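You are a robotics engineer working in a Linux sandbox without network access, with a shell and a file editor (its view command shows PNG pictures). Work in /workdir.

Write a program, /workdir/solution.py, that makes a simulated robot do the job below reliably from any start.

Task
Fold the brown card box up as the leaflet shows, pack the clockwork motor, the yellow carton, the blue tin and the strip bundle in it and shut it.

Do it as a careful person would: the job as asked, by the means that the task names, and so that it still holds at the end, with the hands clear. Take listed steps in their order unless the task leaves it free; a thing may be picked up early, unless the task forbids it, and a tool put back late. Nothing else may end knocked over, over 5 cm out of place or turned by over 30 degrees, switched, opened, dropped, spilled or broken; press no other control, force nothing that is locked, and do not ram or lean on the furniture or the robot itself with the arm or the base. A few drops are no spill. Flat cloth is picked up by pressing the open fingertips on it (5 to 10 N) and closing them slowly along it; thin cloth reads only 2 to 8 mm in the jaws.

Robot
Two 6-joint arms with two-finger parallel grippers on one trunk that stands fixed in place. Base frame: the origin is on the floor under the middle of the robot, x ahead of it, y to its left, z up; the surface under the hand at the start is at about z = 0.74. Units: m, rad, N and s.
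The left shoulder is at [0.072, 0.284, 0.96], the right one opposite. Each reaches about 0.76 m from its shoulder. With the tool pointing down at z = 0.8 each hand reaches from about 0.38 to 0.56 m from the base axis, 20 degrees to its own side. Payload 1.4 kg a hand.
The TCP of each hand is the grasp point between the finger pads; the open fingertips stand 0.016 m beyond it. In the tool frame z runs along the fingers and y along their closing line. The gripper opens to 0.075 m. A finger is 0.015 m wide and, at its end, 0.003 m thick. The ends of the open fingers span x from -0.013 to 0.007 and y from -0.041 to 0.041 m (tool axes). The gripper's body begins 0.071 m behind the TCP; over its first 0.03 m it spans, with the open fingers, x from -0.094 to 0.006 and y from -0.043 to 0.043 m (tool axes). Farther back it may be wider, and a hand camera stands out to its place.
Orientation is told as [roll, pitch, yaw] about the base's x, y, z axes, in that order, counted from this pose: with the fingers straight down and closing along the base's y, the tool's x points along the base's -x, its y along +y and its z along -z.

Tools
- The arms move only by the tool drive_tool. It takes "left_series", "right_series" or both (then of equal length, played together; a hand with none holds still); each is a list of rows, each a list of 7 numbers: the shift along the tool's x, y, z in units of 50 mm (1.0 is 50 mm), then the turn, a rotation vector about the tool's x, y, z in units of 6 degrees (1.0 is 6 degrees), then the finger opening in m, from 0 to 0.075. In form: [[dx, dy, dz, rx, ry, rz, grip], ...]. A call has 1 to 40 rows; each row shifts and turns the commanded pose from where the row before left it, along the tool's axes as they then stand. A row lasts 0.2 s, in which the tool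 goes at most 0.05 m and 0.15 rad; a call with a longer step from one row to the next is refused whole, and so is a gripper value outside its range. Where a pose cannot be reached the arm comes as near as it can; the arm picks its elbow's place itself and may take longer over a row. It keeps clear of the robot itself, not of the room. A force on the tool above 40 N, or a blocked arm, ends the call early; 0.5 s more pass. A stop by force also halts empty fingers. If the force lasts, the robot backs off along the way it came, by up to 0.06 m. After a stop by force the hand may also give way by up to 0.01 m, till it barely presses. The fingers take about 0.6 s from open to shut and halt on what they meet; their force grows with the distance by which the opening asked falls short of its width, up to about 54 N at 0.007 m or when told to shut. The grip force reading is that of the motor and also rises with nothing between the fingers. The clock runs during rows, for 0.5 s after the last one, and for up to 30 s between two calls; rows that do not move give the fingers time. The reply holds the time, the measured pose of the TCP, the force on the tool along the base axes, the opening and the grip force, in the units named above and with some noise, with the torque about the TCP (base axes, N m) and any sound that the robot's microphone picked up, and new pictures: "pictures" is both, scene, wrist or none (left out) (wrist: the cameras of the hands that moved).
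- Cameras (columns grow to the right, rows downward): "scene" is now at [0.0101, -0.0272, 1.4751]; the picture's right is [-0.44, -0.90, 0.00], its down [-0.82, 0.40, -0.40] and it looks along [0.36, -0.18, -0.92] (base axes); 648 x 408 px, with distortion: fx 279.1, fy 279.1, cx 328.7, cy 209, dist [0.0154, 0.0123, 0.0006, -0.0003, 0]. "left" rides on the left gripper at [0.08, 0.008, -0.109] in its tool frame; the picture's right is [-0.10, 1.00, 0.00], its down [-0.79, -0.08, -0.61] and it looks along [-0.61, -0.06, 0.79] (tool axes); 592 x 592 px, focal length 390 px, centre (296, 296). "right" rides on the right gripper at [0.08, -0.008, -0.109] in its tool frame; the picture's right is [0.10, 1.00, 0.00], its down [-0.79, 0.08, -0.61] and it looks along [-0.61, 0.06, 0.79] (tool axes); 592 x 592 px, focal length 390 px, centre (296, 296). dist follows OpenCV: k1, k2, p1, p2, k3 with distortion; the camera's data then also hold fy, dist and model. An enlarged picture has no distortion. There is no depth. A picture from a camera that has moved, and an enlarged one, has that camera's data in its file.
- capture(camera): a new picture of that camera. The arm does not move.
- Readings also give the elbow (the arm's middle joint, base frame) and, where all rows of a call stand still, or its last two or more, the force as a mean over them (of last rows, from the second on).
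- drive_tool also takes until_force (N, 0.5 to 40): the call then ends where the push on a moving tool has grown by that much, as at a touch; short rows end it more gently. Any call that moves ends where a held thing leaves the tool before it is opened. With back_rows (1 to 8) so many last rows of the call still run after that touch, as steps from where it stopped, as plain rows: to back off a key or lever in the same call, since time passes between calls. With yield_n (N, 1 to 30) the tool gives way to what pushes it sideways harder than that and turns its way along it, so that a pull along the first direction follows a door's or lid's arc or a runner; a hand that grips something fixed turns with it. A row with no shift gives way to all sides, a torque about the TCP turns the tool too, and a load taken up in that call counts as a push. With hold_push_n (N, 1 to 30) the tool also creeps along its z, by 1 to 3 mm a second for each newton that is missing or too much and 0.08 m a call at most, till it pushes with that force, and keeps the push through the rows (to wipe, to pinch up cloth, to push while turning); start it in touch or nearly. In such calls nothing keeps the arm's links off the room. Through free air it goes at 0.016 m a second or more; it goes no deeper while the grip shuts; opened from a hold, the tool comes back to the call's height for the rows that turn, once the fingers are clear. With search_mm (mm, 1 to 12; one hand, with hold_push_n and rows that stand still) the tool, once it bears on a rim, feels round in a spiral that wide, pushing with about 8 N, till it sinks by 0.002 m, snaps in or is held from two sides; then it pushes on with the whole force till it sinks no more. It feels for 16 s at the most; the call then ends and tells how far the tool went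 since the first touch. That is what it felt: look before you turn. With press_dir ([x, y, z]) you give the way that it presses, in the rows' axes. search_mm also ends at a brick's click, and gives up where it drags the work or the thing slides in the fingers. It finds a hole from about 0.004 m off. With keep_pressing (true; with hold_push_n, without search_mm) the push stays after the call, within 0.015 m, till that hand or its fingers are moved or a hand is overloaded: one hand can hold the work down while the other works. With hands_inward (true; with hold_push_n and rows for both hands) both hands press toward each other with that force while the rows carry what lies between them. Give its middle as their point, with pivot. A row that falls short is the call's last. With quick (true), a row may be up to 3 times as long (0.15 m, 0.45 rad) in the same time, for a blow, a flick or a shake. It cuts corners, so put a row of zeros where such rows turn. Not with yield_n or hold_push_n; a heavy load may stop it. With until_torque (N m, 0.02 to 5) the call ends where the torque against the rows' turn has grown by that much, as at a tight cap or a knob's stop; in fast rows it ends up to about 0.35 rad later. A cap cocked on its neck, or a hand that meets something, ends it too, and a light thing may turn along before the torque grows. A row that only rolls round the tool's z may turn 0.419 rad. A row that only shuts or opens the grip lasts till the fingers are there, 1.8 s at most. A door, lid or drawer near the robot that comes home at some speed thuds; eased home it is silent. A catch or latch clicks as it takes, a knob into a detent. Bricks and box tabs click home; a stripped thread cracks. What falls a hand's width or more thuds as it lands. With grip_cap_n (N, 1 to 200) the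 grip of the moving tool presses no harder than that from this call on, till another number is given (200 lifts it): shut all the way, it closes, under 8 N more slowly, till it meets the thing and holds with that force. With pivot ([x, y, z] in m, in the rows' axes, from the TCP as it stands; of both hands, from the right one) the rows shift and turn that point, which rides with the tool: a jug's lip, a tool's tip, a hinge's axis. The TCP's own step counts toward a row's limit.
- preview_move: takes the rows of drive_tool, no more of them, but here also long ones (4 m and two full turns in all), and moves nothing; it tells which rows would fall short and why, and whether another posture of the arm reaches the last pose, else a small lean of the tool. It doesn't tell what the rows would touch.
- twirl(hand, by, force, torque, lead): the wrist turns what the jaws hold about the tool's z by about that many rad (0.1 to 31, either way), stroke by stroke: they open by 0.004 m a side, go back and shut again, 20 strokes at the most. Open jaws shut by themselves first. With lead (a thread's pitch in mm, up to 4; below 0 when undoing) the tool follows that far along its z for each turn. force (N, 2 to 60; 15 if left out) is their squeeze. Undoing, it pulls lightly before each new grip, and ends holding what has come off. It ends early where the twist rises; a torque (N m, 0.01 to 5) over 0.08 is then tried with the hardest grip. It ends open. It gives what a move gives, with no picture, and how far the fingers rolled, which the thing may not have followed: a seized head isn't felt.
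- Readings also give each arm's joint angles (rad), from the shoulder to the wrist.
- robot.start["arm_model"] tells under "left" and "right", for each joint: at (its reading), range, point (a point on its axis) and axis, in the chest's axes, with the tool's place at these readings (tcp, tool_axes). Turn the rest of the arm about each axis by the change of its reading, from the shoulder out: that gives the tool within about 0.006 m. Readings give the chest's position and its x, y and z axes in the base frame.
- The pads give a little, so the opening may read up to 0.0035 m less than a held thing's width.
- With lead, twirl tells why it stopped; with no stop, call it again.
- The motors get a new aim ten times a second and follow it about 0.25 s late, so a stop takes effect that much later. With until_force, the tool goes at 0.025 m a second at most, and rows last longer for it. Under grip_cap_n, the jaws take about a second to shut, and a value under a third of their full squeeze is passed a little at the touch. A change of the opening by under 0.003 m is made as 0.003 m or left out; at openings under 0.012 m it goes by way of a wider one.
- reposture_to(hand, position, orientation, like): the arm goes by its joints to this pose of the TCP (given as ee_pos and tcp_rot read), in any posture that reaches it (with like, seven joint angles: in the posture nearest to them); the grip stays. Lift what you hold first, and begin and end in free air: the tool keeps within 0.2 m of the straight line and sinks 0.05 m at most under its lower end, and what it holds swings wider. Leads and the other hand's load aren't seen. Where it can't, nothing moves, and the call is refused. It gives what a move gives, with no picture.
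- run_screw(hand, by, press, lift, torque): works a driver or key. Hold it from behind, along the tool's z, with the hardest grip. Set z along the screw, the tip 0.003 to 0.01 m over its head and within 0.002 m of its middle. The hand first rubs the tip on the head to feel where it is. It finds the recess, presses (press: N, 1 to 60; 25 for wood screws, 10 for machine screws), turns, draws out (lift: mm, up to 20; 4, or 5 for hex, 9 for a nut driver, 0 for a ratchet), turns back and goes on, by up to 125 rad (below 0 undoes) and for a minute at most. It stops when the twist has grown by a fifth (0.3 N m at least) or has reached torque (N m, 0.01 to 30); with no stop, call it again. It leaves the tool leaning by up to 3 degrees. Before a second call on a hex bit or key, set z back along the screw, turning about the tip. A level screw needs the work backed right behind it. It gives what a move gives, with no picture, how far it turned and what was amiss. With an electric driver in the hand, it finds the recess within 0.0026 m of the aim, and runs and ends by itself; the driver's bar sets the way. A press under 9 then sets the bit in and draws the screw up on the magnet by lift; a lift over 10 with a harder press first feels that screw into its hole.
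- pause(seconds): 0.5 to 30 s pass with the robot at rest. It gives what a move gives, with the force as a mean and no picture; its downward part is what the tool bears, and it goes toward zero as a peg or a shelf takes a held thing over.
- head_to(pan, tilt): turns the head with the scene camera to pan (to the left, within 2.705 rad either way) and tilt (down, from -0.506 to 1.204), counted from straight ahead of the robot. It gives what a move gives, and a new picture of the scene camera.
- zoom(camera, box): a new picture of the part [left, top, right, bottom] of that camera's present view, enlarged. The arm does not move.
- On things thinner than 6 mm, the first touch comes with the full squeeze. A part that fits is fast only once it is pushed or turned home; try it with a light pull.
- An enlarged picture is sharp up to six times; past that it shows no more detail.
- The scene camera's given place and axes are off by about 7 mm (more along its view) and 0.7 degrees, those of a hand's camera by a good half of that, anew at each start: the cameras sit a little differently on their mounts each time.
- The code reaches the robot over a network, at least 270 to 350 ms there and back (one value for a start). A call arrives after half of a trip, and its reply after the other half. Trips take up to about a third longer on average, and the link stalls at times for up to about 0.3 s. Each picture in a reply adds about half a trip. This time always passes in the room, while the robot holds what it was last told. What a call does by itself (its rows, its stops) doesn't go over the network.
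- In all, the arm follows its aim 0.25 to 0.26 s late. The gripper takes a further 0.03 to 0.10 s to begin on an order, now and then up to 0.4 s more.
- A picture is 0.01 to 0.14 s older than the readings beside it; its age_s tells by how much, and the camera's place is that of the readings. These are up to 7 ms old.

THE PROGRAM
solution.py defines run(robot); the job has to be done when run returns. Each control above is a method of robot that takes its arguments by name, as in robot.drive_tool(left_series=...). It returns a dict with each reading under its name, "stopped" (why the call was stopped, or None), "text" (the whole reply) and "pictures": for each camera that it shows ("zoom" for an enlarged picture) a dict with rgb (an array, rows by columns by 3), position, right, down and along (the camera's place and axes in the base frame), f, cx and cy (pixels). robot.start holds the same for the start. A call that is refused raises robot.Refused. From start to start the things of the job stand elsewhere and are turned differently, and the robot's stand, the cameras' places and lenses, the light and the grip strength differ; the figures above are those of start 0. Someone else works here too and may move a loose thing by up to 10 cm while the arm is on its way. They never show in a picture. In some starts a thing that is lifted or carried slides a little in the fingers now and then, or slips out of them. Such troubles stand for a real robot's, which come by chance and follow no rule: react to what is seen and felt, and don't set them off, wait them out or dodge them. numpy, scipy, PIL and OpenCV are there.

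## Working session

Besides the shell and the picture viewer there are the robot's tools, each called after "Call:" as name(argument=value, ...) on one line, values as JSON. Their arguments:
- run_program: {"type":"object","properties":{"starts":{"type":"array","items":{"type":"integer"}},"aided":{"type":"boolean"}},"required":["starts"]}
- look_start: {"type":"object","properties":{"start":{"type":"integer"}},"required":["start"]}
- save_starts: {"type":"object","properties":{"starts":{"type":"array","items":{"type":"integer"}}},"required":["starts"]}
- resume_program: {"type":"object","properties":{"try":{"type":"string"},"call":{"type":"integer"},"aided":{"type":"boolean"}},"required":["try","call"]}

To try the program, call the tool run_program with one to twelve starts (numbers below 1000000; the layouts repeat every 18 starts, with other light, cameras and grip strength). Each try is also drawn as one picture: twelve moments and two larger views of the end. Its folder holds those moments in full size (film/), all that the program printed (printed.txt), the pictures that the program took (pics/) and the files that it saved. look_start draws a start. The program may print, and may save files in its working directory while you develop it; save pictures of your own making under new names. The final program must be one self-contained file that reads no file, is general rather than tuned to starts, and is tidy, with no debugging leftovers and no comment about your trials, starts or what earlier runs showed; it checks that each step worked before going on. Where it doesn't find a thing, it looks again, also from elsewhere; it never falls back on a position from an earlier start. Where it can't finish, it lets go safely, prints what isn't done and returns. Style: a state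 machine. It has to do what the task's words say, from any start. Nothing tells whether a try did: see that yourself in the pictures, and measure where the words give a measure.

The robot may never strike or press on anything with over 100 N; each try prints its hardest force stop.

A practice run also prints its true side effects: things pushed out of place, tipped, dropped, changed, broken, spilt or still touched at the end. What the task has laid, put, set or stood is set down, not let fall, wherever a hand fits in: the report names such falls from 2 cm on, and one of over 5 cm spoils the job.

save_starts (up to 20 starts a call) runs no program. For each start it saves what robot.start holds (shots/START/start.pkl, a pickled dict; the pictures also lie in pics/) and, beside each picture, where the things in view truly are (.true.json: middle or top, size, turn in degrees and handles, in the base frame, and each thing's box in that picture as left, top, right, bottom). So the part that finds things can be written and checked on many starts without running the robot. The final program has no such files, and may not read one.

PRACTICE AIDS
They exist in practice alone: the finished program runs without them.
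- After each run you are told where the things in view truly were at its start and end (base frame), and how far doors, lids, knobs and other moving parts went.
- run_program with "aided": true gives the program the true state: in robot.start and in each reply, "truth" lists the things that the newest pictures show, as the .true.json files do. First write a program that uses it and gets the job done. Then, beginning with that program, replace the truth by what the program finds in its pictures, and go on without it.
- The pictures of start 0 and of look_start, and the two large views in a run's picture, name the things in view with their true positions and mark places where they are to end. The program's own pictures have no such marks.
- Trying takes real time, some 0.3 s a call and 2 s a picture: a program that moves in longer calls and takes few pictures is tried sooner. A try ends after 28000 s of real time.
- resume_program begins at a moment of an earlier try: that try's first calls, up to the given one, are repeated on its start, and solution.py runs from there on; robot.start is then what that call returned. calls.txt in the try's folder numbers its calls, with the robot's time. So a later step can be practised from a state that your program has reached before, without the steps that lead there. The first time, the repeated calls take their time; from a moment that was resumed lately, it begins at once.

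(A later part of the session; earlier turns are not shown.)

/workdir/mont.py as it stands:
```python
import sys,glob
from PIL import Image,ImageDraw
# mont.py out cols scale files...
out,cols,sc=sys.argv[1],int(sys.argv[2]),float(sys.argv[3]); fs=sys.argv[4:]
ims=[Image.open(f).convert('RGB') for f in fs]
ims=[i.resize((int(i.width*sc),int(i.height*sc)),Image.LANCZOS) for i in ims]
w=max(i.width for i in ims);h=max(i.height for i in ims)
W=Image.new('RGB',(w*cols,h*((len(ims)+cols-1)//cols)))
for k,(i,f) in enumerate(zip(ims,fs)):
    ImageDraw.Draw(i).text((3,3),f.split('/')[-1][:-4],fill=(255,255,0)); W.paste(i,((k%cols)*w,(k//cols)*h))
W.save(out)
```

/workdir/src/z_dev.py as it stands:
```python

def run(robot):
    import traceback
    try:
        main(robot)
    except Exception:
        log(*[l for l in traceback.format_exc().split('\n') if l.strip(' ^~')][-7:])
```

```bash
cd /workdir && ls && cat mk2.sh && wc -l src/*.py && cat src/a_kin.py src/b_box.py
```

```text
__pycache__
cal.py
dry.py
e1.py
e2.py
e3.py
fitcol.py
geo.py
last.sh
mk.sh
mk2.sh
mont.py
pics
runs
shots
solution.py
src
start0
t.py
top.py
#!/bin/bash
# mk2.sh exp.py [run state]
cd /workdir; cat src/a_kin.py src/b_box.py src/c_see.py src/d_arm.py src/dev2.py src/e_*.py $1 src/z_dev.py > solution.py
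if [ -n "$2" ]; then echo "STATE = '$(cat runs/$2*/state_$3.txt)'" >> solution.py; echo "$(basename runs/$2*) $(grep "== $3 " runs/$2*/log.txt | tail -1)"; else echo "STATE = None" >> solution.py; fi
python3 -m py_compile solution.py
  136 src/a_kin.py
   97 src/b_box.py
  165 src/c_see.py
  196 src/d_arm.py
  170 src/dev.py
   81 src/dev2.py
   84 src/e_start.py
   95 src/kin.py
   26 src/model.py
    7 src/z_dev.py
 1057 total
import cv2
import numpy as np
from scipy import ndimage
from scipy.optimize import least_squares
from scipy.spatial.transform import Rotation as Rot

# ---------------------------------------------------------------- arm model

HANDS = ('left', 'right')
SIDE = {'left': 1.0, 'right': -1.0}
TABLE = 0.74
UPPER, FORE, FORE_BEND, WRIST, HAND, OFFSET, TIP = 0.264, 0.2522, 0.2402, 0.0739, 0.1665, 0.044, 0.016
Q_LOW = np.array([-2.583, -1.535, 0.035, -1.535, 0.035, -2.059])
Q_HIGH = np.array([3.019, 2.059, 3.054, 1.535, 3.106, 2.059])
STIFFNESS = np.array([75.0, 75.0, 75.0, 10.5, 10.5, 10.5])
FLEX = np.array([1.0, 1.0, 1.5, 10.0, 10.0, 10.0]) / 1000
DOWN = np.diag([-1.0, 1.0, -1.0])
X, Y, Z = np.eye(3)


def unit(v):
    v = np.asarray(v, float)
    return v / np.linalg.norm(v)


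def rot(axis, angle):
    x, y, z = unit(axis)
    K = np.array([[0, -z, y], [z, 0, -x], [-y, x, 0]])
    return np.eye(3) + np.sin(angle) * K + (1 - np.cos(angle)) * K @ K


def turn(axis, degrees):
    return rot(axis, np.radians(degrees))


def rotvec(R):
    return Rot.from_matrix(R).as_rotvec()


def matrix(v):
    return Rot.from_rotvec(v).as_matrix()


def fk(hand, q):
    """Fingertip position, tool axes, and the joints' places and axes."""
    s = SIDE[hand]
    out = np.array([np.cos(q[0]), -s * np.sin(q[0]), 0.0])
    across = np.array([-out[1], out[0], 0.0])

    def link(angle):
        return out * np.sin(angle) + Z * np.cos(angle)

    shoulder = np.array([0.06, 0.3 * s, 0.96]) + 0.02 * out
    elbow = shoulder + UPPER * link(q[1])
    wrist = elbow + FORE * link(q[1] + q[2] - FORE_BEND)
    pitch = q[1] + q[2] + q[3]
    knuckle = wrist + WRIST * link(pitch)
    R = np.column_stack([link(pitch + np.pi / 2), across, link(pitch)])
    axes = [-s * Z, across, across, across, -s * R[:, 0]]
    R = R @ rot(X, -s * (q[4] - np.pi / 2)) @ rot(Z, -s * q[5])
    places = np.array([shoulder - 0.02 * out, shoulder, elbow, wrist, knuckle, knuckle])
    return knuckle + (HAND + TIP) * R[:, 2] + OFFSET * R[:, 0], R, places, np.array(axes + [-s * R[:, 2]])


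def ik(hand, p, R):
    """Joint angles for a fingertip pose and the least room left to a joint's end (below 0: out of reach)."""
    s = SIDE[hand]
    z = R[:, 2]
    knuckle = p - (HAND + TIP) * z - OFFSET * R[:, 0] - np.array([0.06, 0.3 * s, 0.96])
    azimuth = np.arctan2(knuckle[1], knuckle[0])
    out = np.array([np.cos(azimuth), np.sin(azimuth), 0.0])
    across = np.array([-out[1], out[0], 0.0])
    pitch = np.arctan2(z @ out, z[2]) % (2 * np.pi)
    lean = np.arcsin(np.clip(-z @ across, -1, 1))
    frame = np.column_stack([out * np.cos(pitch) - Z * np.sin(pitch), across, out * np.sin(pitch) + Z * np.cos(pitch)])
    rest = (frame @ rot(X, lean)).T @ R
    a = knuckle @ out - 0.02 - WRIST * np.sin(pitch)
    b = knuckle[2] - WRIST * np.cos(pitch)
    c = (a * a + b * b - UPPER ** 2 - FORE ** 2) / (2 * UPPER * FORE)
    bend = np.arccos(np.clip(c, -1, 1))
    lift = np.arctan2(a, b) - np.arctan2(FORE * np.sin(bend), UPPER + FORE * np.cos(bend))
    q = np.array([-s * azimuth, lift, bend + FORE_BEND, pitch - lift - bend - FORE_BEND, np.pi / 2 - s * lean,
                  -s * np.arctan2(rest[1, 0], rest[0, 0])])
    return q, min((q - Q_LOW).min(), (Q_HIGH - q).min(), bend - 0.15 if c < 1 else 0.85 - c)


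def jacobian(hand, q):
    p, _, places, axes = fk(hand, q)
    return np.vstack([np.cross(axes, p - places).T, axes.T])


def holding_torque(hand, q):
    """Joint torques that bear the arm's own weight."""
    p, R, places, axes = fk(hand, q)
    masses = [(1, 1.5, (places[1] + places[2]) / 2), (2, 1.0, (places[2] + places[3]) / 2),
              (3, 0.85, places[4]), (5, 0.8, p + R @ [-0.03, 0, -0.126])]
    torque = np.zeros(6)
    for last, mass, middle in masses:
        torque[:last + 1] += 9.81 * mass * np.cross(axes, middle - places)[:last + 1, 2]
    return torque


# Capsules round the links: link, two ends and radius (mm). Link 3 is the hand, link 4 a finger.
LINKS = [(0, (0, 0, 0), (0, 0, 264), 45), (1, (-61, -8, 36), (6, 5, 242), 37), (2, (0, -9, -17), (-9, 0, 8), 49),
         (2, (-69, 0, 73), (5, 0, 62), 35), (3, (-44, 0, -166), (-44, 0, -126), 28), (3, (-84, -42, -102), (-84, 42, -116), 10),
         (3, (-5, -38, -106), (-5, 38, -106), 10), (3, (83, 0, -143), (-20, 0, -144), 6), (3, (84, 0, -126), (95, 0, -140), 14),
         (4, (0, 0, -2), (0, 14, -78), 6), (4, (-6, 0, -6), (-66, 10, -84), 6)]


def capsules(hand, q, opening):
    p, R, places, axes = fk(hand, q)
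    frames = []
    for a, b in zip(places[1:4], places[2:5]):
        z = unit(b - a)
        frames.append((a, np.column_stack([np.cross(axes[1], z), axes[1], z])))
    frames.append((p, R))
    out = []
    for link, a, b, radius in LINKS:
        for m in (1, -1) if link == 4 else (1,):
            origin, M = frames[min(link, 3)]
            origin = origin + (link == 4) * m * opening / 2 * M[:, 1]
            out.append(np.r_[origin + M @ np.multiply(a, (1, m, 1)) / 1000, origin + M @ np.multiply(b, (1, m, 1)) / 1000, radius / 1000])
    return np.array(out)


def clearance(one, two):
    d1, d2 = (one[:, 3:6] - one[:, :3])[:, None], (two[:, 3:6] - two[:, :3])[None]
    r = one[:, None, :3] - two[None, :, :3]
    a, e = (d1 * d1).sum(-1), (d2 * d2).sum(-1)
    f, c, b = (d2 * r).sum(-1), (d1 * r).sum(-1), (d1 * d2).sum(-1)
    s = np.clip((b * f - c * e) / (a * e - b * b + 1e-14), 0, 1)
    t = np.clip((b * s + f) / e, 0, 1)
    s = np.clip((b * t - c) / a, 0, 1)
    return (np.linalg.norm(r + d1 * s[..., None] - d2 * t[..., None], axis=-1) - one[:, None, 6] - two[None, :, 6]).min()


# ---------------------------------------------------------------- box model
# Box axes (mm): origin on the table under the middle of the base, y toward the lid, z up.

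CARD = 3.0


def mirrored(points):
    return points + [(-x, y) for x, y in points[::-1]]


def make_panels():
    """Each panel's parent, a point on its crease, the crease's axis and its outline on the flat blank."""
    panels = {
        'base': (None, (0, 0), (1, 0), mirrored([(91.5, -81.5), (91.5, 81.5)])),
        'front': ('base', (0, -81.5), (-1, 0), mirrored([(93, -136.7), (93, -81.5)])),
        'top': ('front', (0, -136.7), (-1, 0), mirrored([(89.4, -143.3), (89.4, -136.7)])),
        'inner': ('top', (0, -143.3), (-1, 0), mirrored([(33, -197), (35, -200), (66, -200), (68, -197), (87.2, -197), (89.3, -143.3)])),
        'back': ('base', (0, 81.5), (1, 0), mirrored([(92.8, 81.5), (92.8, 136.7)])),
        'lid': ('back', (0, 136.7), (1, 0), mirrored([(88, 136.7), (88, 289.7)])),
        'flap': ('lid', (0, 289.7), (1, 0), mirrored([(83, 289.7), (70.4, 335.8)])),
    }
    side = [(91.5, -78.3), (146.8, -78.3), (146.8, 78.3), (91.5, 78.3)]
    ear = [(94.8, 78.3), (145, 78.3), (145, 118.5), (135.4, 138), (94.8, 138)]
    wing = [(87, 143.3), (97, 145.8), (106, 151.5), (113.7, 160.4), (123, 173.8), (134, 194.2), (134, 263.8), (87, 283.3)]
    for s, name in ((1, 'near'), (-1, 'far')):
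        panels[name] = ('base', (s * 91.5, 0), (0, -s), [(s * x, y) for x, y in side[::s]])
        panels[name + ' back ear'] = (name, (0, 78.3), (1, 0), [(s * x, y) for x, y in ear[::s]])
        panels[name + ' front ear'] = (name, (0, -78.3), (-1, 0), [(s * x, -y) for x, y in ear[::-s]])
        panels[name + ' wing'] = ('lid', (s * 87, 0), (0, -s), [(s * x, y) for x, y in wing[::s]])
    return panels


PANELS = make_panels()


def inside(polygon, points):
    a = np.asarray(polygon, float)
    b = np.roll(a, -1, 0)
    x, y = points[:, :1], points[:, 1:2]
    crossing = ((a[:, 1] > y) != (b[:, 1] > y)) & (x < a[:, 0] + (y - a[:, 1]) * (b - a)[:, 0] / ((b - a)[:, 1] + 1e-9))
    return crossing.sum(1) % 2 == 1


def cut_edges(name, step=5.0):
    """Points along a panel's cut edges on the flat blank, with their outward normals."""
    corners = np.array(PANELS[name][3], float)
    points, normals = [], []
    for a, b in zip(corners, np.roll(corners, -1, 0)):
        length = np.linalg.norm(b - a)
        along = (b - a) / length
        for s in np.arange(2.5, length - 2, step):
            points.append(a + s * along)
            normals.append((along[1], -along[0]))
    points, normals = np.reshape(points, (-1, 2)), np.reshape(normals, (-1, 2))
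    joined = np.any([inside(panel[3], points + 0.8 * normals) for panel in PANELS.values()], 0)
    return points[~joined], normals[~joined]


EDGES = {name: cut_edges(name) for name in PANELS}


class Box:
    """Where the box stands and how far each crease is folded (degrees)."""

    def __init__(self, x, y, yaw, angles=None):
        self.pose = np.array([x, y, yaw], float)
        self.origin = np.array([x, y, TABLE])
        self.R = turn(Z, yaw)
        self.angles = dict.fromkeys(PANELS, 0.0) | (angles or {})

    def folded(self, angles):
        return Box(*self.pose, self.angles | angles)

    def at(self, x, y, z):
        return self.origin + self.R @ [x, y, z] / 1000

    def local(self, p):
        return (p - self.origin) @ self.R * 1000

    def frame(self, name):
        """Rotation and shift that take a panel's points from the flat blank (m) to the room."""
        parent, pivot, axis, _ = PANELS[name]
        if parent is None:
            return self.R, self.origin
        R, shift = self.frame(parent)
        fold, pivot = turn([*axis, 0], self.angles[name]), np.array([*pivot, CARD / 2]) / 1000
        return R @ fold, shift + R @ (pivot - fold @ pivot)

    def on(self, name, points):
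        R, shift = self.frame(name)
        return np.asarray(points, float) @ R.T / 1000 + shift

    def tool(self, yaw, about_x=0.0, about_y=0.0):
        """Tool axes: fingers down, camera on the box's +x, turned by yaw, then tilted about the box's axes."""
        return self.R @ turn(Y, about_y) @ turn(X, about_x) @ turn(Z, yaw + 180) @ DOWN
```

```bash
cd /workdir && cat src/d_arm.py src/dev2.py src/e_start.py src/z_dev.py; cat last.sh
```

```text
# ---------------------------------------------------------------- arms

OPEN = 0.075
APEX = np.array([0.006, 0.0, -0.002])


class Failed(Exception):
    """A step did not work out."""


class Goal:
    """A true fingertip pose, the opening, and the force with which the hand is to push there."""

    def __init__(self, p, R, grip=0.0, force=(0, 0, 0)):
        self.p, self.R, self.grip, self.force = np.array(p, float), R, grip, np.array(force, float)

    def but(self, shift=(0, 0, 0), **changes):
        return Goal(**(dict(p=self.p + shift, R=self.R, grip=self.grip, force=self.force) | changes))

    def toward(self, other, t):
        return Goal(self.p + t * (other.p - self.p), matrix(t * rotvec(other.R @ self.R.T)) @ self.R,
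                    self.grip + t * (other.grip - self.grip), self.force + t * (other.force - self.force))


class Arm:
    """Turns true poses into commands, and readings into true poses, with the arm's measured faults."""

    def __init__(self, hand, reply):
        self.hand = hand
        self.offset = np.zeros(6)
        self.mount = np.zeros(6)
        self.rebase(reply)

    def reading(self, reply):
        R = Rot.from_euler('xyz', reply[self.hand + '_tcp_rot']).as_matrix() @ DOWN
        return np.array(reply[self.hand + '_ee_pos']) + TIP * R[:, 2], R

    def rebase(self, reply):
        self.command = self.reading(reply)
        self.update(reply)
        self.goal = Goal(self.p, self.R, self.opening)

    def update(self, reply):
        self.q = ik(self.hand, *self.reading(reply))[0]
        self.opening = reply[self.hand + '_opening']
        torque = STIFFNESS * (ik(self.hand, *self.command)[0] - self.q)
        self.sag = FLEX * (holding_torque(self.hand, self.q) + torque)
        self.p, self.R = fk(self.hand, self.q + self.offset - self.sag)[:2]
        self.force = np.linalg.lstsq(jacobian(self.hand, self.q)[:3].T / [[4], [4], [4], [1], [1], [1]], torque / [4, 4, 4, 1, 1, 1], rcond=None)[0]

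    def joints_for(self, goal):
        q = ik(self.hand, goal.p, goal.R)[0]
        torque = jacobian(self.hand, q)[:3].T @ goal.force
        return q - self.offset + FLEX * (holding_torque(self.hand, q) + torque) + torque / STIFFNESS

    def command_for(self, goal):
        return fk(self.hand, self.joints_for(goal))[:2]

    def room(self, goal):
        return min(ik(self.hand, goal.p, goal.R)[1], ik(self.hand, *self.command_for(goal))[1])

    def row(self, goal):
        (p0, R0), (p1, R1) = self.command, self.command_for(goal)
        self.command, self.goal = (p1, R1), goal
        shift = R0.T @ (p1 - TIP * R1[:, 2] - p0 + TIP * R0[:, 2])
        return [*map(float, shift / 0.05), *map(float, rotvec(R0.T @ R1) / np.radians(6)), float(np.clip(goal.grip, 0, OPEN))]

    def camera_change(self, view, q, sag, offset, mount):
        """Shift and turn from where a hand camera is read to be to where it truly is."""
        (p0, R0), (p1, R1) = fk(self.hand, q)[:2], fk(self.hand, q + offset - sag)[:2]
        position = p1 + R1 @ (mount[:3] + matrix(mount[3:]) @ R0.T @ (view.position - p0))
        return np.r_[position - view.position, rotvec(R1 @ matrix(mount[3:]) @ R0.T)]

    def true_view(self, view):
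        return view.moved(self.camera_change(view, self.q, self.sag, self.offset, self.mount))

    def measure_mount(self, view):
        """Finds the camera's place against the open fingertips that it sees."""
        apexes = finger_apexes(view)
        if apexes is None:
            return None
        p, R = fk(self.hand, self.q)[:2]
        rays = np.array([view.ray(apex) @ R for apex in apexes])
        depth = np.linalg.lstsq(np.c_[-rays[0], rays[1]], [0, self.opening + 0.0026, 0], rcond=None)[0]
        error = APEX - (view.position - p) @ R - depth @ rays / 2
        return error if np.abs(error).max() < 0.012 else None


class Rig:
    """Both arms and the cameras."""

    def __init__(self, robot):
        self.robot = robot
        self.reply = robot.start
        self.arms = {hand: Arm(hand, robot.start) for hand in HANDS}
        self.gain = {camera: white_balance(camera, picture) for camera, picture in robot.start['pictures'].items()}
        self.scene = View(robot.start['pictures']['scene'], self.gain['scene'])
        self.scene_change = np.zeros(6)
        self.edge, self.wall = 0.2, 0.38

    def rows_needed(self, hand, a, b, pace, spin):
        (p0, R0), (p1, R1) = self.arms[hand].command_for(a), self.arms[hand].command_for(b)
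        return max(np.linalg.norm(p1 - p0) / pace, np.linalg.norm(rotvec(R0.T @ R1)) / spin)

    def plan(self, tracks, pace, spin):
        now = {hand: self.arms[hand].goal for hand in tracks}
        rows = {hand: [] for hand in tracks}
        for k in range(max(map(len, tracks.values()))):
            then = {hand: track[min(k, len(track) - 1)] or now[hand] for hand, track in tracks.items()}
            count = int(max(self.rows_needed(hand, now[hand], then[hand], pace, spin) for hand in tracks)) + 1
            for hand in tracks:
                rows[hand] += [now[hand].toward(then[hand], (i + 1) / count) for i in range(count)]
            now = then
        return rows

    def move(self, tracks, pace=0.035, spin=0.11, rest=0, **options):
        """Plays each hand's list of goals (None: stay), in step with the other's; pace and spin are per row."""
        rows = self.plan(tracks, pace, spin)
        rows = {hand: goals + goals[-1:] * rest for hand, goals in rows.items()}
        count = max(map(len, rows.values()))
        for first in range(0, count, 40):
            series = {hand + '_series': [self.arms[hand].row(goal) for goal in goals[first:first + 40]] for hand, goals in rows.items()}
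            extra = {key: value for key, value in options.items() if key != 'pictures' or first + 40 >= count}
            self.reply = self.robot.drive_tool(**series, **extra)
            if self.reply['stopped'] or 'out of reach' in self.reply['text']:
                log('CUT', self.reply['stopped'], [l for l in self.reply['text'].split('\n') if 'reach' in l])
                for arm in self.arms.values():
                    arm.rebase(self.reply)
                raise Failed('a move was cut short')
            for arm in self.arms.values():
                arm.update(self.reply)

    def hand_view(self, hand):
        picture = self.reply['pictures'].get(hand) or self.robot.capture(camera=hand)['pictures'][hand]
        return View(picture, self.gain[hand])

    def aim_head(self, pan, tilt):
        self.scene = View(self.robot.head_to(pan=pan, tilt=tilt)['pictures']['scene'], self.gain['scene'])
        return self.scene

    def close_view(self, points, margin=8):
        """The head camera's enlarged picture round some points."""
        pixels = self.scene.moved(self.scene_change).project(np.asarray(points))
        low, high = np.maximum(pixels.min(0) - margin, 0), np.minimum(pixels.max(0) + margin, self.scene.size)
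        picture = self.robot.zoom(camera='scene', box=[int(v) for v in (*low, *high)])['pictures']['zoom']
        return View(picture, self.gain['scene']).moved(self.scene_change)


def calibrate(rig, box, shots):
    """Fits the blank's place and the faults of arms and cameras to the places found for the cameras."""
    guess = box.pose

    def misfit(x):
        centre, spin = box.origin + [x[0], x[1], 0], rot(Z, x[2])
        parts = [x[3:6] / 0.005, x[6:9] / 0.008]
        for i in range(2):
            parts += [x[9 + 9 * i:15 + 9 * i] / [0.01, 0.01, 0.025, 0.03, 0.03, 0.04], x[15 + 9 * i:18 + 9 * i] / 0.005]
        for hand, view, q, sag, found, weight in shots:
            if hand is None:
                change = x[3:9]
            else:
                arm, own = rig.arms[hand], x[9 + 9 * HANDS.index(hand):][:9]
                change = arm.camera_change(view, q, sag, own[:6], np.r_[arm.mount[:3], own[6:]])
            position = box.origin + spin.T @ (view.position + change[:3] - centre)
            parts.append(weight @ np.r_[position - view.position - found[:3], rotvec(spin.T @ matrix(change[3:]) @ matrix(found[3:]).T)])
        return np.concatenate(parts)

    fit = least_squares(misfit, np.zeros(27), loss='soft_l1', f_scale=2.0, x_scale=0.005, max_nfev=20)
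    x = fit.x
    rig.scene_change = x[3:9]
    for i, hand in enumerate(HANDS):
        arm = rig.arms[hand]
        arm.offset, arm.mount[3:] = x[9 + 9 * i:15 + 9 * i], x[15 + 9 * i:18 + 9 * i]
        arm.goal = Goal(*fk(hand, ik(hand, *arm.command)[0] + arm.offset - arm.sag)[:2], arm.goal.grip)
        arm.update(rig.reply)
    log('calibrated', np.abs(fit.fun).max().round(1), np.sqrt((fit.fun ** 2).mean()).round(2), (x[:9] * 1000).round(1), [(np.degrees(a.offset).round(1), (a.mount * 1000).round(1)) for a in rig.arms.values()])
    return Box(guess[0] + x[0], guess[1] + x[1], guess[2] + np.degrees(x[2]))


def shot(rig, hand, view, box):
    """One picture's evidence for calibrate, or None if the blank's outline is not found in it."""
    if hand is None:
        found, play = locate_camera(view, box, (20, 8, 4, 3), np.repeat([0.01, 0.015], 3)), 1e-8 * np.eye(6)
        q = sag = None
    else:
        found = locate_camera(view, box, (45, 25, 12, 6, 3, 3), np.repeat([0.012, 0.06], 3))
        q, sag = rig.arms[hand].q, rig.arms[hand].sag
        _, _, places, axes = fk(hand, q)
        lever = np.vstack([np.cross(axes, view.position - places).T, axes.T])
        play = lever @ lever.T * 0.0025 ** 2 + 1e-7 * np.eye(6)
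    if found is None:
        return None
    spread = np.linalg.inv(found[1] + np.eye(6)) + play
    return hand, view, q, sag, found[0], np.linalg.cholesky(np.linalg.inv(spread)).T


import pickle, time
_log = open('log.txt', 'w', buffering=1)
np.set_printoptions(precision=1, suppress=True, linewidth=200)
def log(*a): print(*a, file=_log)
NAMES = {'left side': 'far', 'right side': 'near', 'left front ear': 'far front ear', 'right front ear': 'near front ear', 'front wall': 'front', 'wall top': 'top', 'inner wall': 'inner',
         'left back ear': 'far back ear', 'right back ear': 'near back ear', 'back wall': 'back', 'lid': 'lid', 'left lid wing': 'far wing', 'right lid wing': 'near wing', 'lid flap': 'flap'}
SHORT = {'far': 'FS', 'near': 'NS', 'far front ear': 'FFE', 'near front ear': 'NFE', 'front': 'FW', 'top': 'WT', 'inner': 'IW', 'far back ear': 'FBE', 'near back ear': 'NBE', 'back': 'BW', 'lid': 'LID', 'far wing': 'FWG', 'near wing': 'NWG', 'flap': 'FL'}
def true_box(r):
    T = {t['name']: t for t in r.get('truth', [])}
    if 'brown card box' not in T: return None
    b = T['brown card box']; yaw = b['yaw'] % 360
    ang = {v: T['brown card box ' + k]['now'] for k, v in NAMES.items() if 'brown card box ' + k in T}
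    P = [(np.array(PANELS[v][1]), np.array(T['brown card box ' + k]['pivot'][:2]) * 1000) for k, v in NAMES.items() if 'brown card box ' + k in T and PANELS[v][0] == 'base']
    B = Box(*b['centre'][:2], yaw, ang); B.tilt = b['tilt']; B.z = b['centre'][2]; B.seen = set(ang); B.T = T
    if len(P) > 1 and b['tilt'] == 0:
        a = np.array([p[0] for p in P] + [(0, 0)], float); w = np.array([p[1] for p in P] + [np.array(b['centre'][:2]) * 1000])
        a0, w0 = a - a.mean(0), w - w.mean(0)
        y2 = np.degrees(np.arctan2((a0[:, 0] * w0[:, 1] - a0[:, 1] * w0[:, 0]).sum(), (a0 * w0).sum())) % 360
        y2 = np.clip(y2, yaw - .5, yaw + .5); c = (w.mean(0) - turn(Z, y2)[:2, :2] @ a.mean(0)) / 1000
        B.__init__(*c, y2, ang)
    return B
def show(rig, B, hands=HANDS, tag=''):
    f = lambda v: ' '.join('%.0f' % x for x in v)
    r = rig.reply; out = ['%.0f%s' % (r['t'], tag and ' ' + tag)]
    for h in hands:
        a = rig.arms[h]
        out.append('%s[%s]e[%s]F[%s]%s' % (h[0], f(B.local(a.p)), f((a.p - a.goal.p) @ B.R * 1000), f(a.force @ B.R), 'o%.1f' % (a.opening * 1000) if a.opening > 0.0005 else ''))
    T = truth(rig)
    if T: out += ['| %s %.0f%s' % (f(B.local(T.origin)[:2]), (T.pose[2] - B.pose[2] + 180) % 360 - 180, '/%.0f' % T.tilt if T.tilt else '')] + ['%s%.0f' % (SHORT[k], T.angles[k]) for k in SHORT if abs(T.angles[k]) > 1.5]
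    log(*out)
    for line in r['text'].split('\n'):
        if line.strip() and not any(line.startswith(k) for k in ['t:', 'left_', 'right_', 'chest', 'head pan', 'left joints allow', 'right joints allow', 'stops so far']): log('   #', line[:150])
_plan = Rig.plan
def _checked(self, tracks, pace, spin):
    rows = _plan(self, tracks, pace, spin)
    for h, G in rows.items():
        m = [self.arms[h].room(g) for g in G]; k = int(np.argmin(m))
        if m[k] < 0.01: log('   !! ik', h, k, len(G), np.array2string(self.arms[h].joints_for(G[k]), precision=2), round(m[k], 2))
    n = len(G); at = lambda h, k: rows[h][k] if h in rows else self.arms[h].goal
    gs = [clearance(*[capsules(h, self.arms[h].joints_for(at(h, k)), at(h, k).grip) for h in HANDS]) for k in range(n)]
    if min(gs) < 0.005: log('   !! gap', int(np.argmin(gs)), n, round(min(gs), 3))
    return rows
Rig.plan = _checked
import base64, zlib
class Counted:
    def __init__(s, robot, n=0): s._r, s.n, s.start, s.Refused = robot, n, robot.start, robot.Refused; s.truth = robot.start.get('truth', [])
    def __getattr__(s, name):
        def f(**k):
            r = getattr(s._r, name)(**k); s.n += 1
            s.truth = r.get('truth', s.truth)
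            return r
        return f
def truth(rig):
    T = true_box({'truth': rig.robot.truth})
    if T is None: return None
    g = getattr(rig, 'gauge', None)
    if g is not None:
        a, b = g; R = turn(Z, b[2] - a[2])[:2, :2]
        T.__init__(*(b[:2] + R @ (T.pose[:2] - a[:2])), T.pose[2] + b[2] - a[2], T.angles)
    if hasattr(rig, 'last'):
        for k in PANELS:
            if k not in T.seen: T.angles[k] = rig.last.get(k, 0.0)
    rig.last = dict(T.angles)
    return T
def save(rig, name, **more):
    d = {k: v for k, v in rig.__dict__.items() if k not in ('robot', 'reply', 'arms', 'scene')}
    sc = dict(rig.scene.__dict__, rgb=None)
    arms = {h: dict(a.__dict__, goal=a.goal.__dict__) for h, a in rig.arms.items()}
    open('state_%s.txt' % name, 'w').write(base64.b64encode(zlib.compress(pickle.dumps((rig.robot.n, d, sc, arms, more)))).decode())
    log('== %s call %d' % (name, rig.robot.n))
def load(robot, text):
    n, d, sc, arms, more = pickle.loads(zlib.decompress(base64.b64decode(text)))
    rig = object.__new__(Rig); rig.__dict__.update(d, robot=Counted(robot, n), reply=robot.start, arms={}, scene=object.__new__(View)); rig.scene.__dict__.update(sc)
    for h, a in arms.items():
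        rig.arms[h] = object.__new__(Arm); rig.arms[h].__dict__.update(a, goal=Goal(**a['goal']))
    return rig, more
def snap(rig, B, wrist=()):
    rig.close_view([B.at(x, y, z) for x in (-150, 150) for y in (-200, 300) for z in (0, 100)], 0)
    for h in wrist: rig.robot.capture(camera=h)
def peek(rig, B, x, y, z, r=90):
    rig.close_view([B.at(x + a, y + b, z) for a in (-r, r) for b in (-r, r)], 0)
def tool(yaw=0.0, about_x=0.0, about_y=0.0):
    return turn(Y, about_y) @ turn(X, about_x) @ turn(Z, yaw) @ DOWN


def parked(rig, hand):
    return Goal([0.29, min(rig.wall - 0.14, 0.4) if hand == 'left' else -0.46, 0.94], tool(), OPEN)


def reachable(rig, hand, goal, room=0.15):
    """Whether the arm takes this pose with room to spare and clear of the robot's own plate and the wall."""
    q, left = ik(hand, goal.p, goal.R)
    parts = capsules(hand, q, goal.grip)[2:]
    ends, radii = np.vstack([parts[:, :3], parts[:, 3:6]]), np.tile(parts[:, 6], 2)
    return left > room and ((ends[:, 0] - radii > 0.185) | (ends[:, 2] - radii > 0.97)).all() and (ends[:, 1] + radii < rig.wall - 0.02).all()


def looking_at(rig, hand, target, yaw, lean, pitch, distance, off_axis=20.0):
    """A pose near the one given from which the hand's camera has target this far off the fingers' direction."""
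    s, angle = SIDE[hand], np.radians(off_axis)
    changes = [(a, b, c) for a in range(-40, 41, 20) for b in range(-10, 21, 10) for c in range(-30, 31, 10)]
    for a, b, c in sorted(changes, key=lambda change: np.linalg.norm(np.multiply(change, (0.5, 1, 1)))):
        R = tool(-s * (yaw + a), -s * (lean + b), pitch + c)
        goal = Goal(target - R @ ([0.08, 0, -0.125] + distance * np.array([-np.sin(angle), 0, np.cos(angle)])), R, OPEN)
        if reachable(rig, hand, goal) and goal.p[2] > TABLE + 0.06:
            return goal
    return None


SURVEY = ((90, 70, 0, -10, 0.23, 32), (110, 90, 30, 0, 0.3, 20), (100, 45, 20, -20, 0.33, 20), (90, 0, 25, -10, 0.3, 20), (120, 10, -5, -20, 0.28, 20))


def survey(rig):
    box = find_blank(rig.scene)
    rig.edge, rig.wall = table_extent(rig.scene, box)
    rig.move({hand: [rig.arms[hand].goal.but(shift=(0, 0, 0.01)), parked(rig, hand)] for hand in HANDS})
    box = find_blank(rig.aim_head(-0.1, 1.1))
    if box is None:
        raise Failed('the blank is not in view')
    view = rig.close_view(blank_outline(box)[0])
    box = calibrate(rig, box, [shot(rig, None, view, box)])
    shots = [shot(rig, None, view, box)]
    for hand in HANDS:
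        s, arm = SIDE[hand], rig.arms[hand]
        mounts = []
        for along, *pose in SURVEY:
            goal = looking_at(rig, hand, box.at(0, 70 - s * along, 0), *pose)
            if goal is not None:
                rig.move({hand: [goal]}, pictures='wrist')
                view = rig.hand_view(hand)
                mounts.append(arm.measure_mount(view))
                shots.append(shot(rig, hand, view, box))
        log(hand, [None if m is None else (m * 1000).round(1) for m in mounts], [x is not None for x in shots])
        arm.mount[:3] = np.median([m for m in mounts if m is not None], 0)
        rig.move({hand: [parked(rig, hand)]})
    return calibrate(rig, box, [x for x in shots if x is not None])


def press(box, hand, x, y, force, yaw=90, lean=30, pitch=0):
    """Shut fingertips pressing on the flat card."""
    s = SIDE[hand]
    return Goal(box.at(x, y, CARD + 2), box.tool(-s * yaw, s * lean, pitch), 0.0, (0, 0, -force))


def above(goal, height, **changes):
    return goal.but(shift=(0, 0, height), force=(0, 0, 0), **changes)


def slide_blank(rig, box, target):
    """Draws the blank over the table with a fingertip of each hand."""
    spots = {'left': (0, -70), 'right': (0, 190)}
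    start = {hand: press(box, hand, *spots[hand], 3, 70, 25) for hand in HANDS}
    rig.move({hand: [above(start[hand], 0.09), above(start[hand], 0.02)] for hand in HANDS})
    tracks = {hand: [start[hand]] for hand in HANDS}
    for t in np.linspace(0, 1, 5):
        now = Box(*(box.pose + t * (target.pose - box.pose)))
        for hand in HANDS:
            way = target.at(*spots[hand], 0) - box.at(*spots[hand], 0)
            goal = press(now, hand, *spots[hand], 3, 70, 25)
            tracks[hand].append(goal.but(force=goal.force + 2.0 * way / (np.linalg.norm(way) + 0.005)))
    rig.move(tracks, pace=0.012, rest=1)
    show(rig, target)
    rig.move({hand: [above(tracks[hand][-1], 0.003), above(tracks[hand][-1], 0.06)] for hand in HANDS}, pace=0.02)



def run(robot):
    import traceback
    try:
        main(robot)
    except Exception:
        log(*[l for l in traceback.format_exc().split('\n') if l.strip(' ^~')][-7:])
#!/bin/bash
# last.sh cols scale pattern
cd /workdir; R=$(ls -d runs/* | sort -V | tail -1); cut -c1-210 $R/log.txt | tail -${4:-200}; [ -n "$1" ] && python3 mont.py pics/a.png $1 $2 $(ls $R/pics/*.png | grep -v /000_ | grep -E "$3")
```

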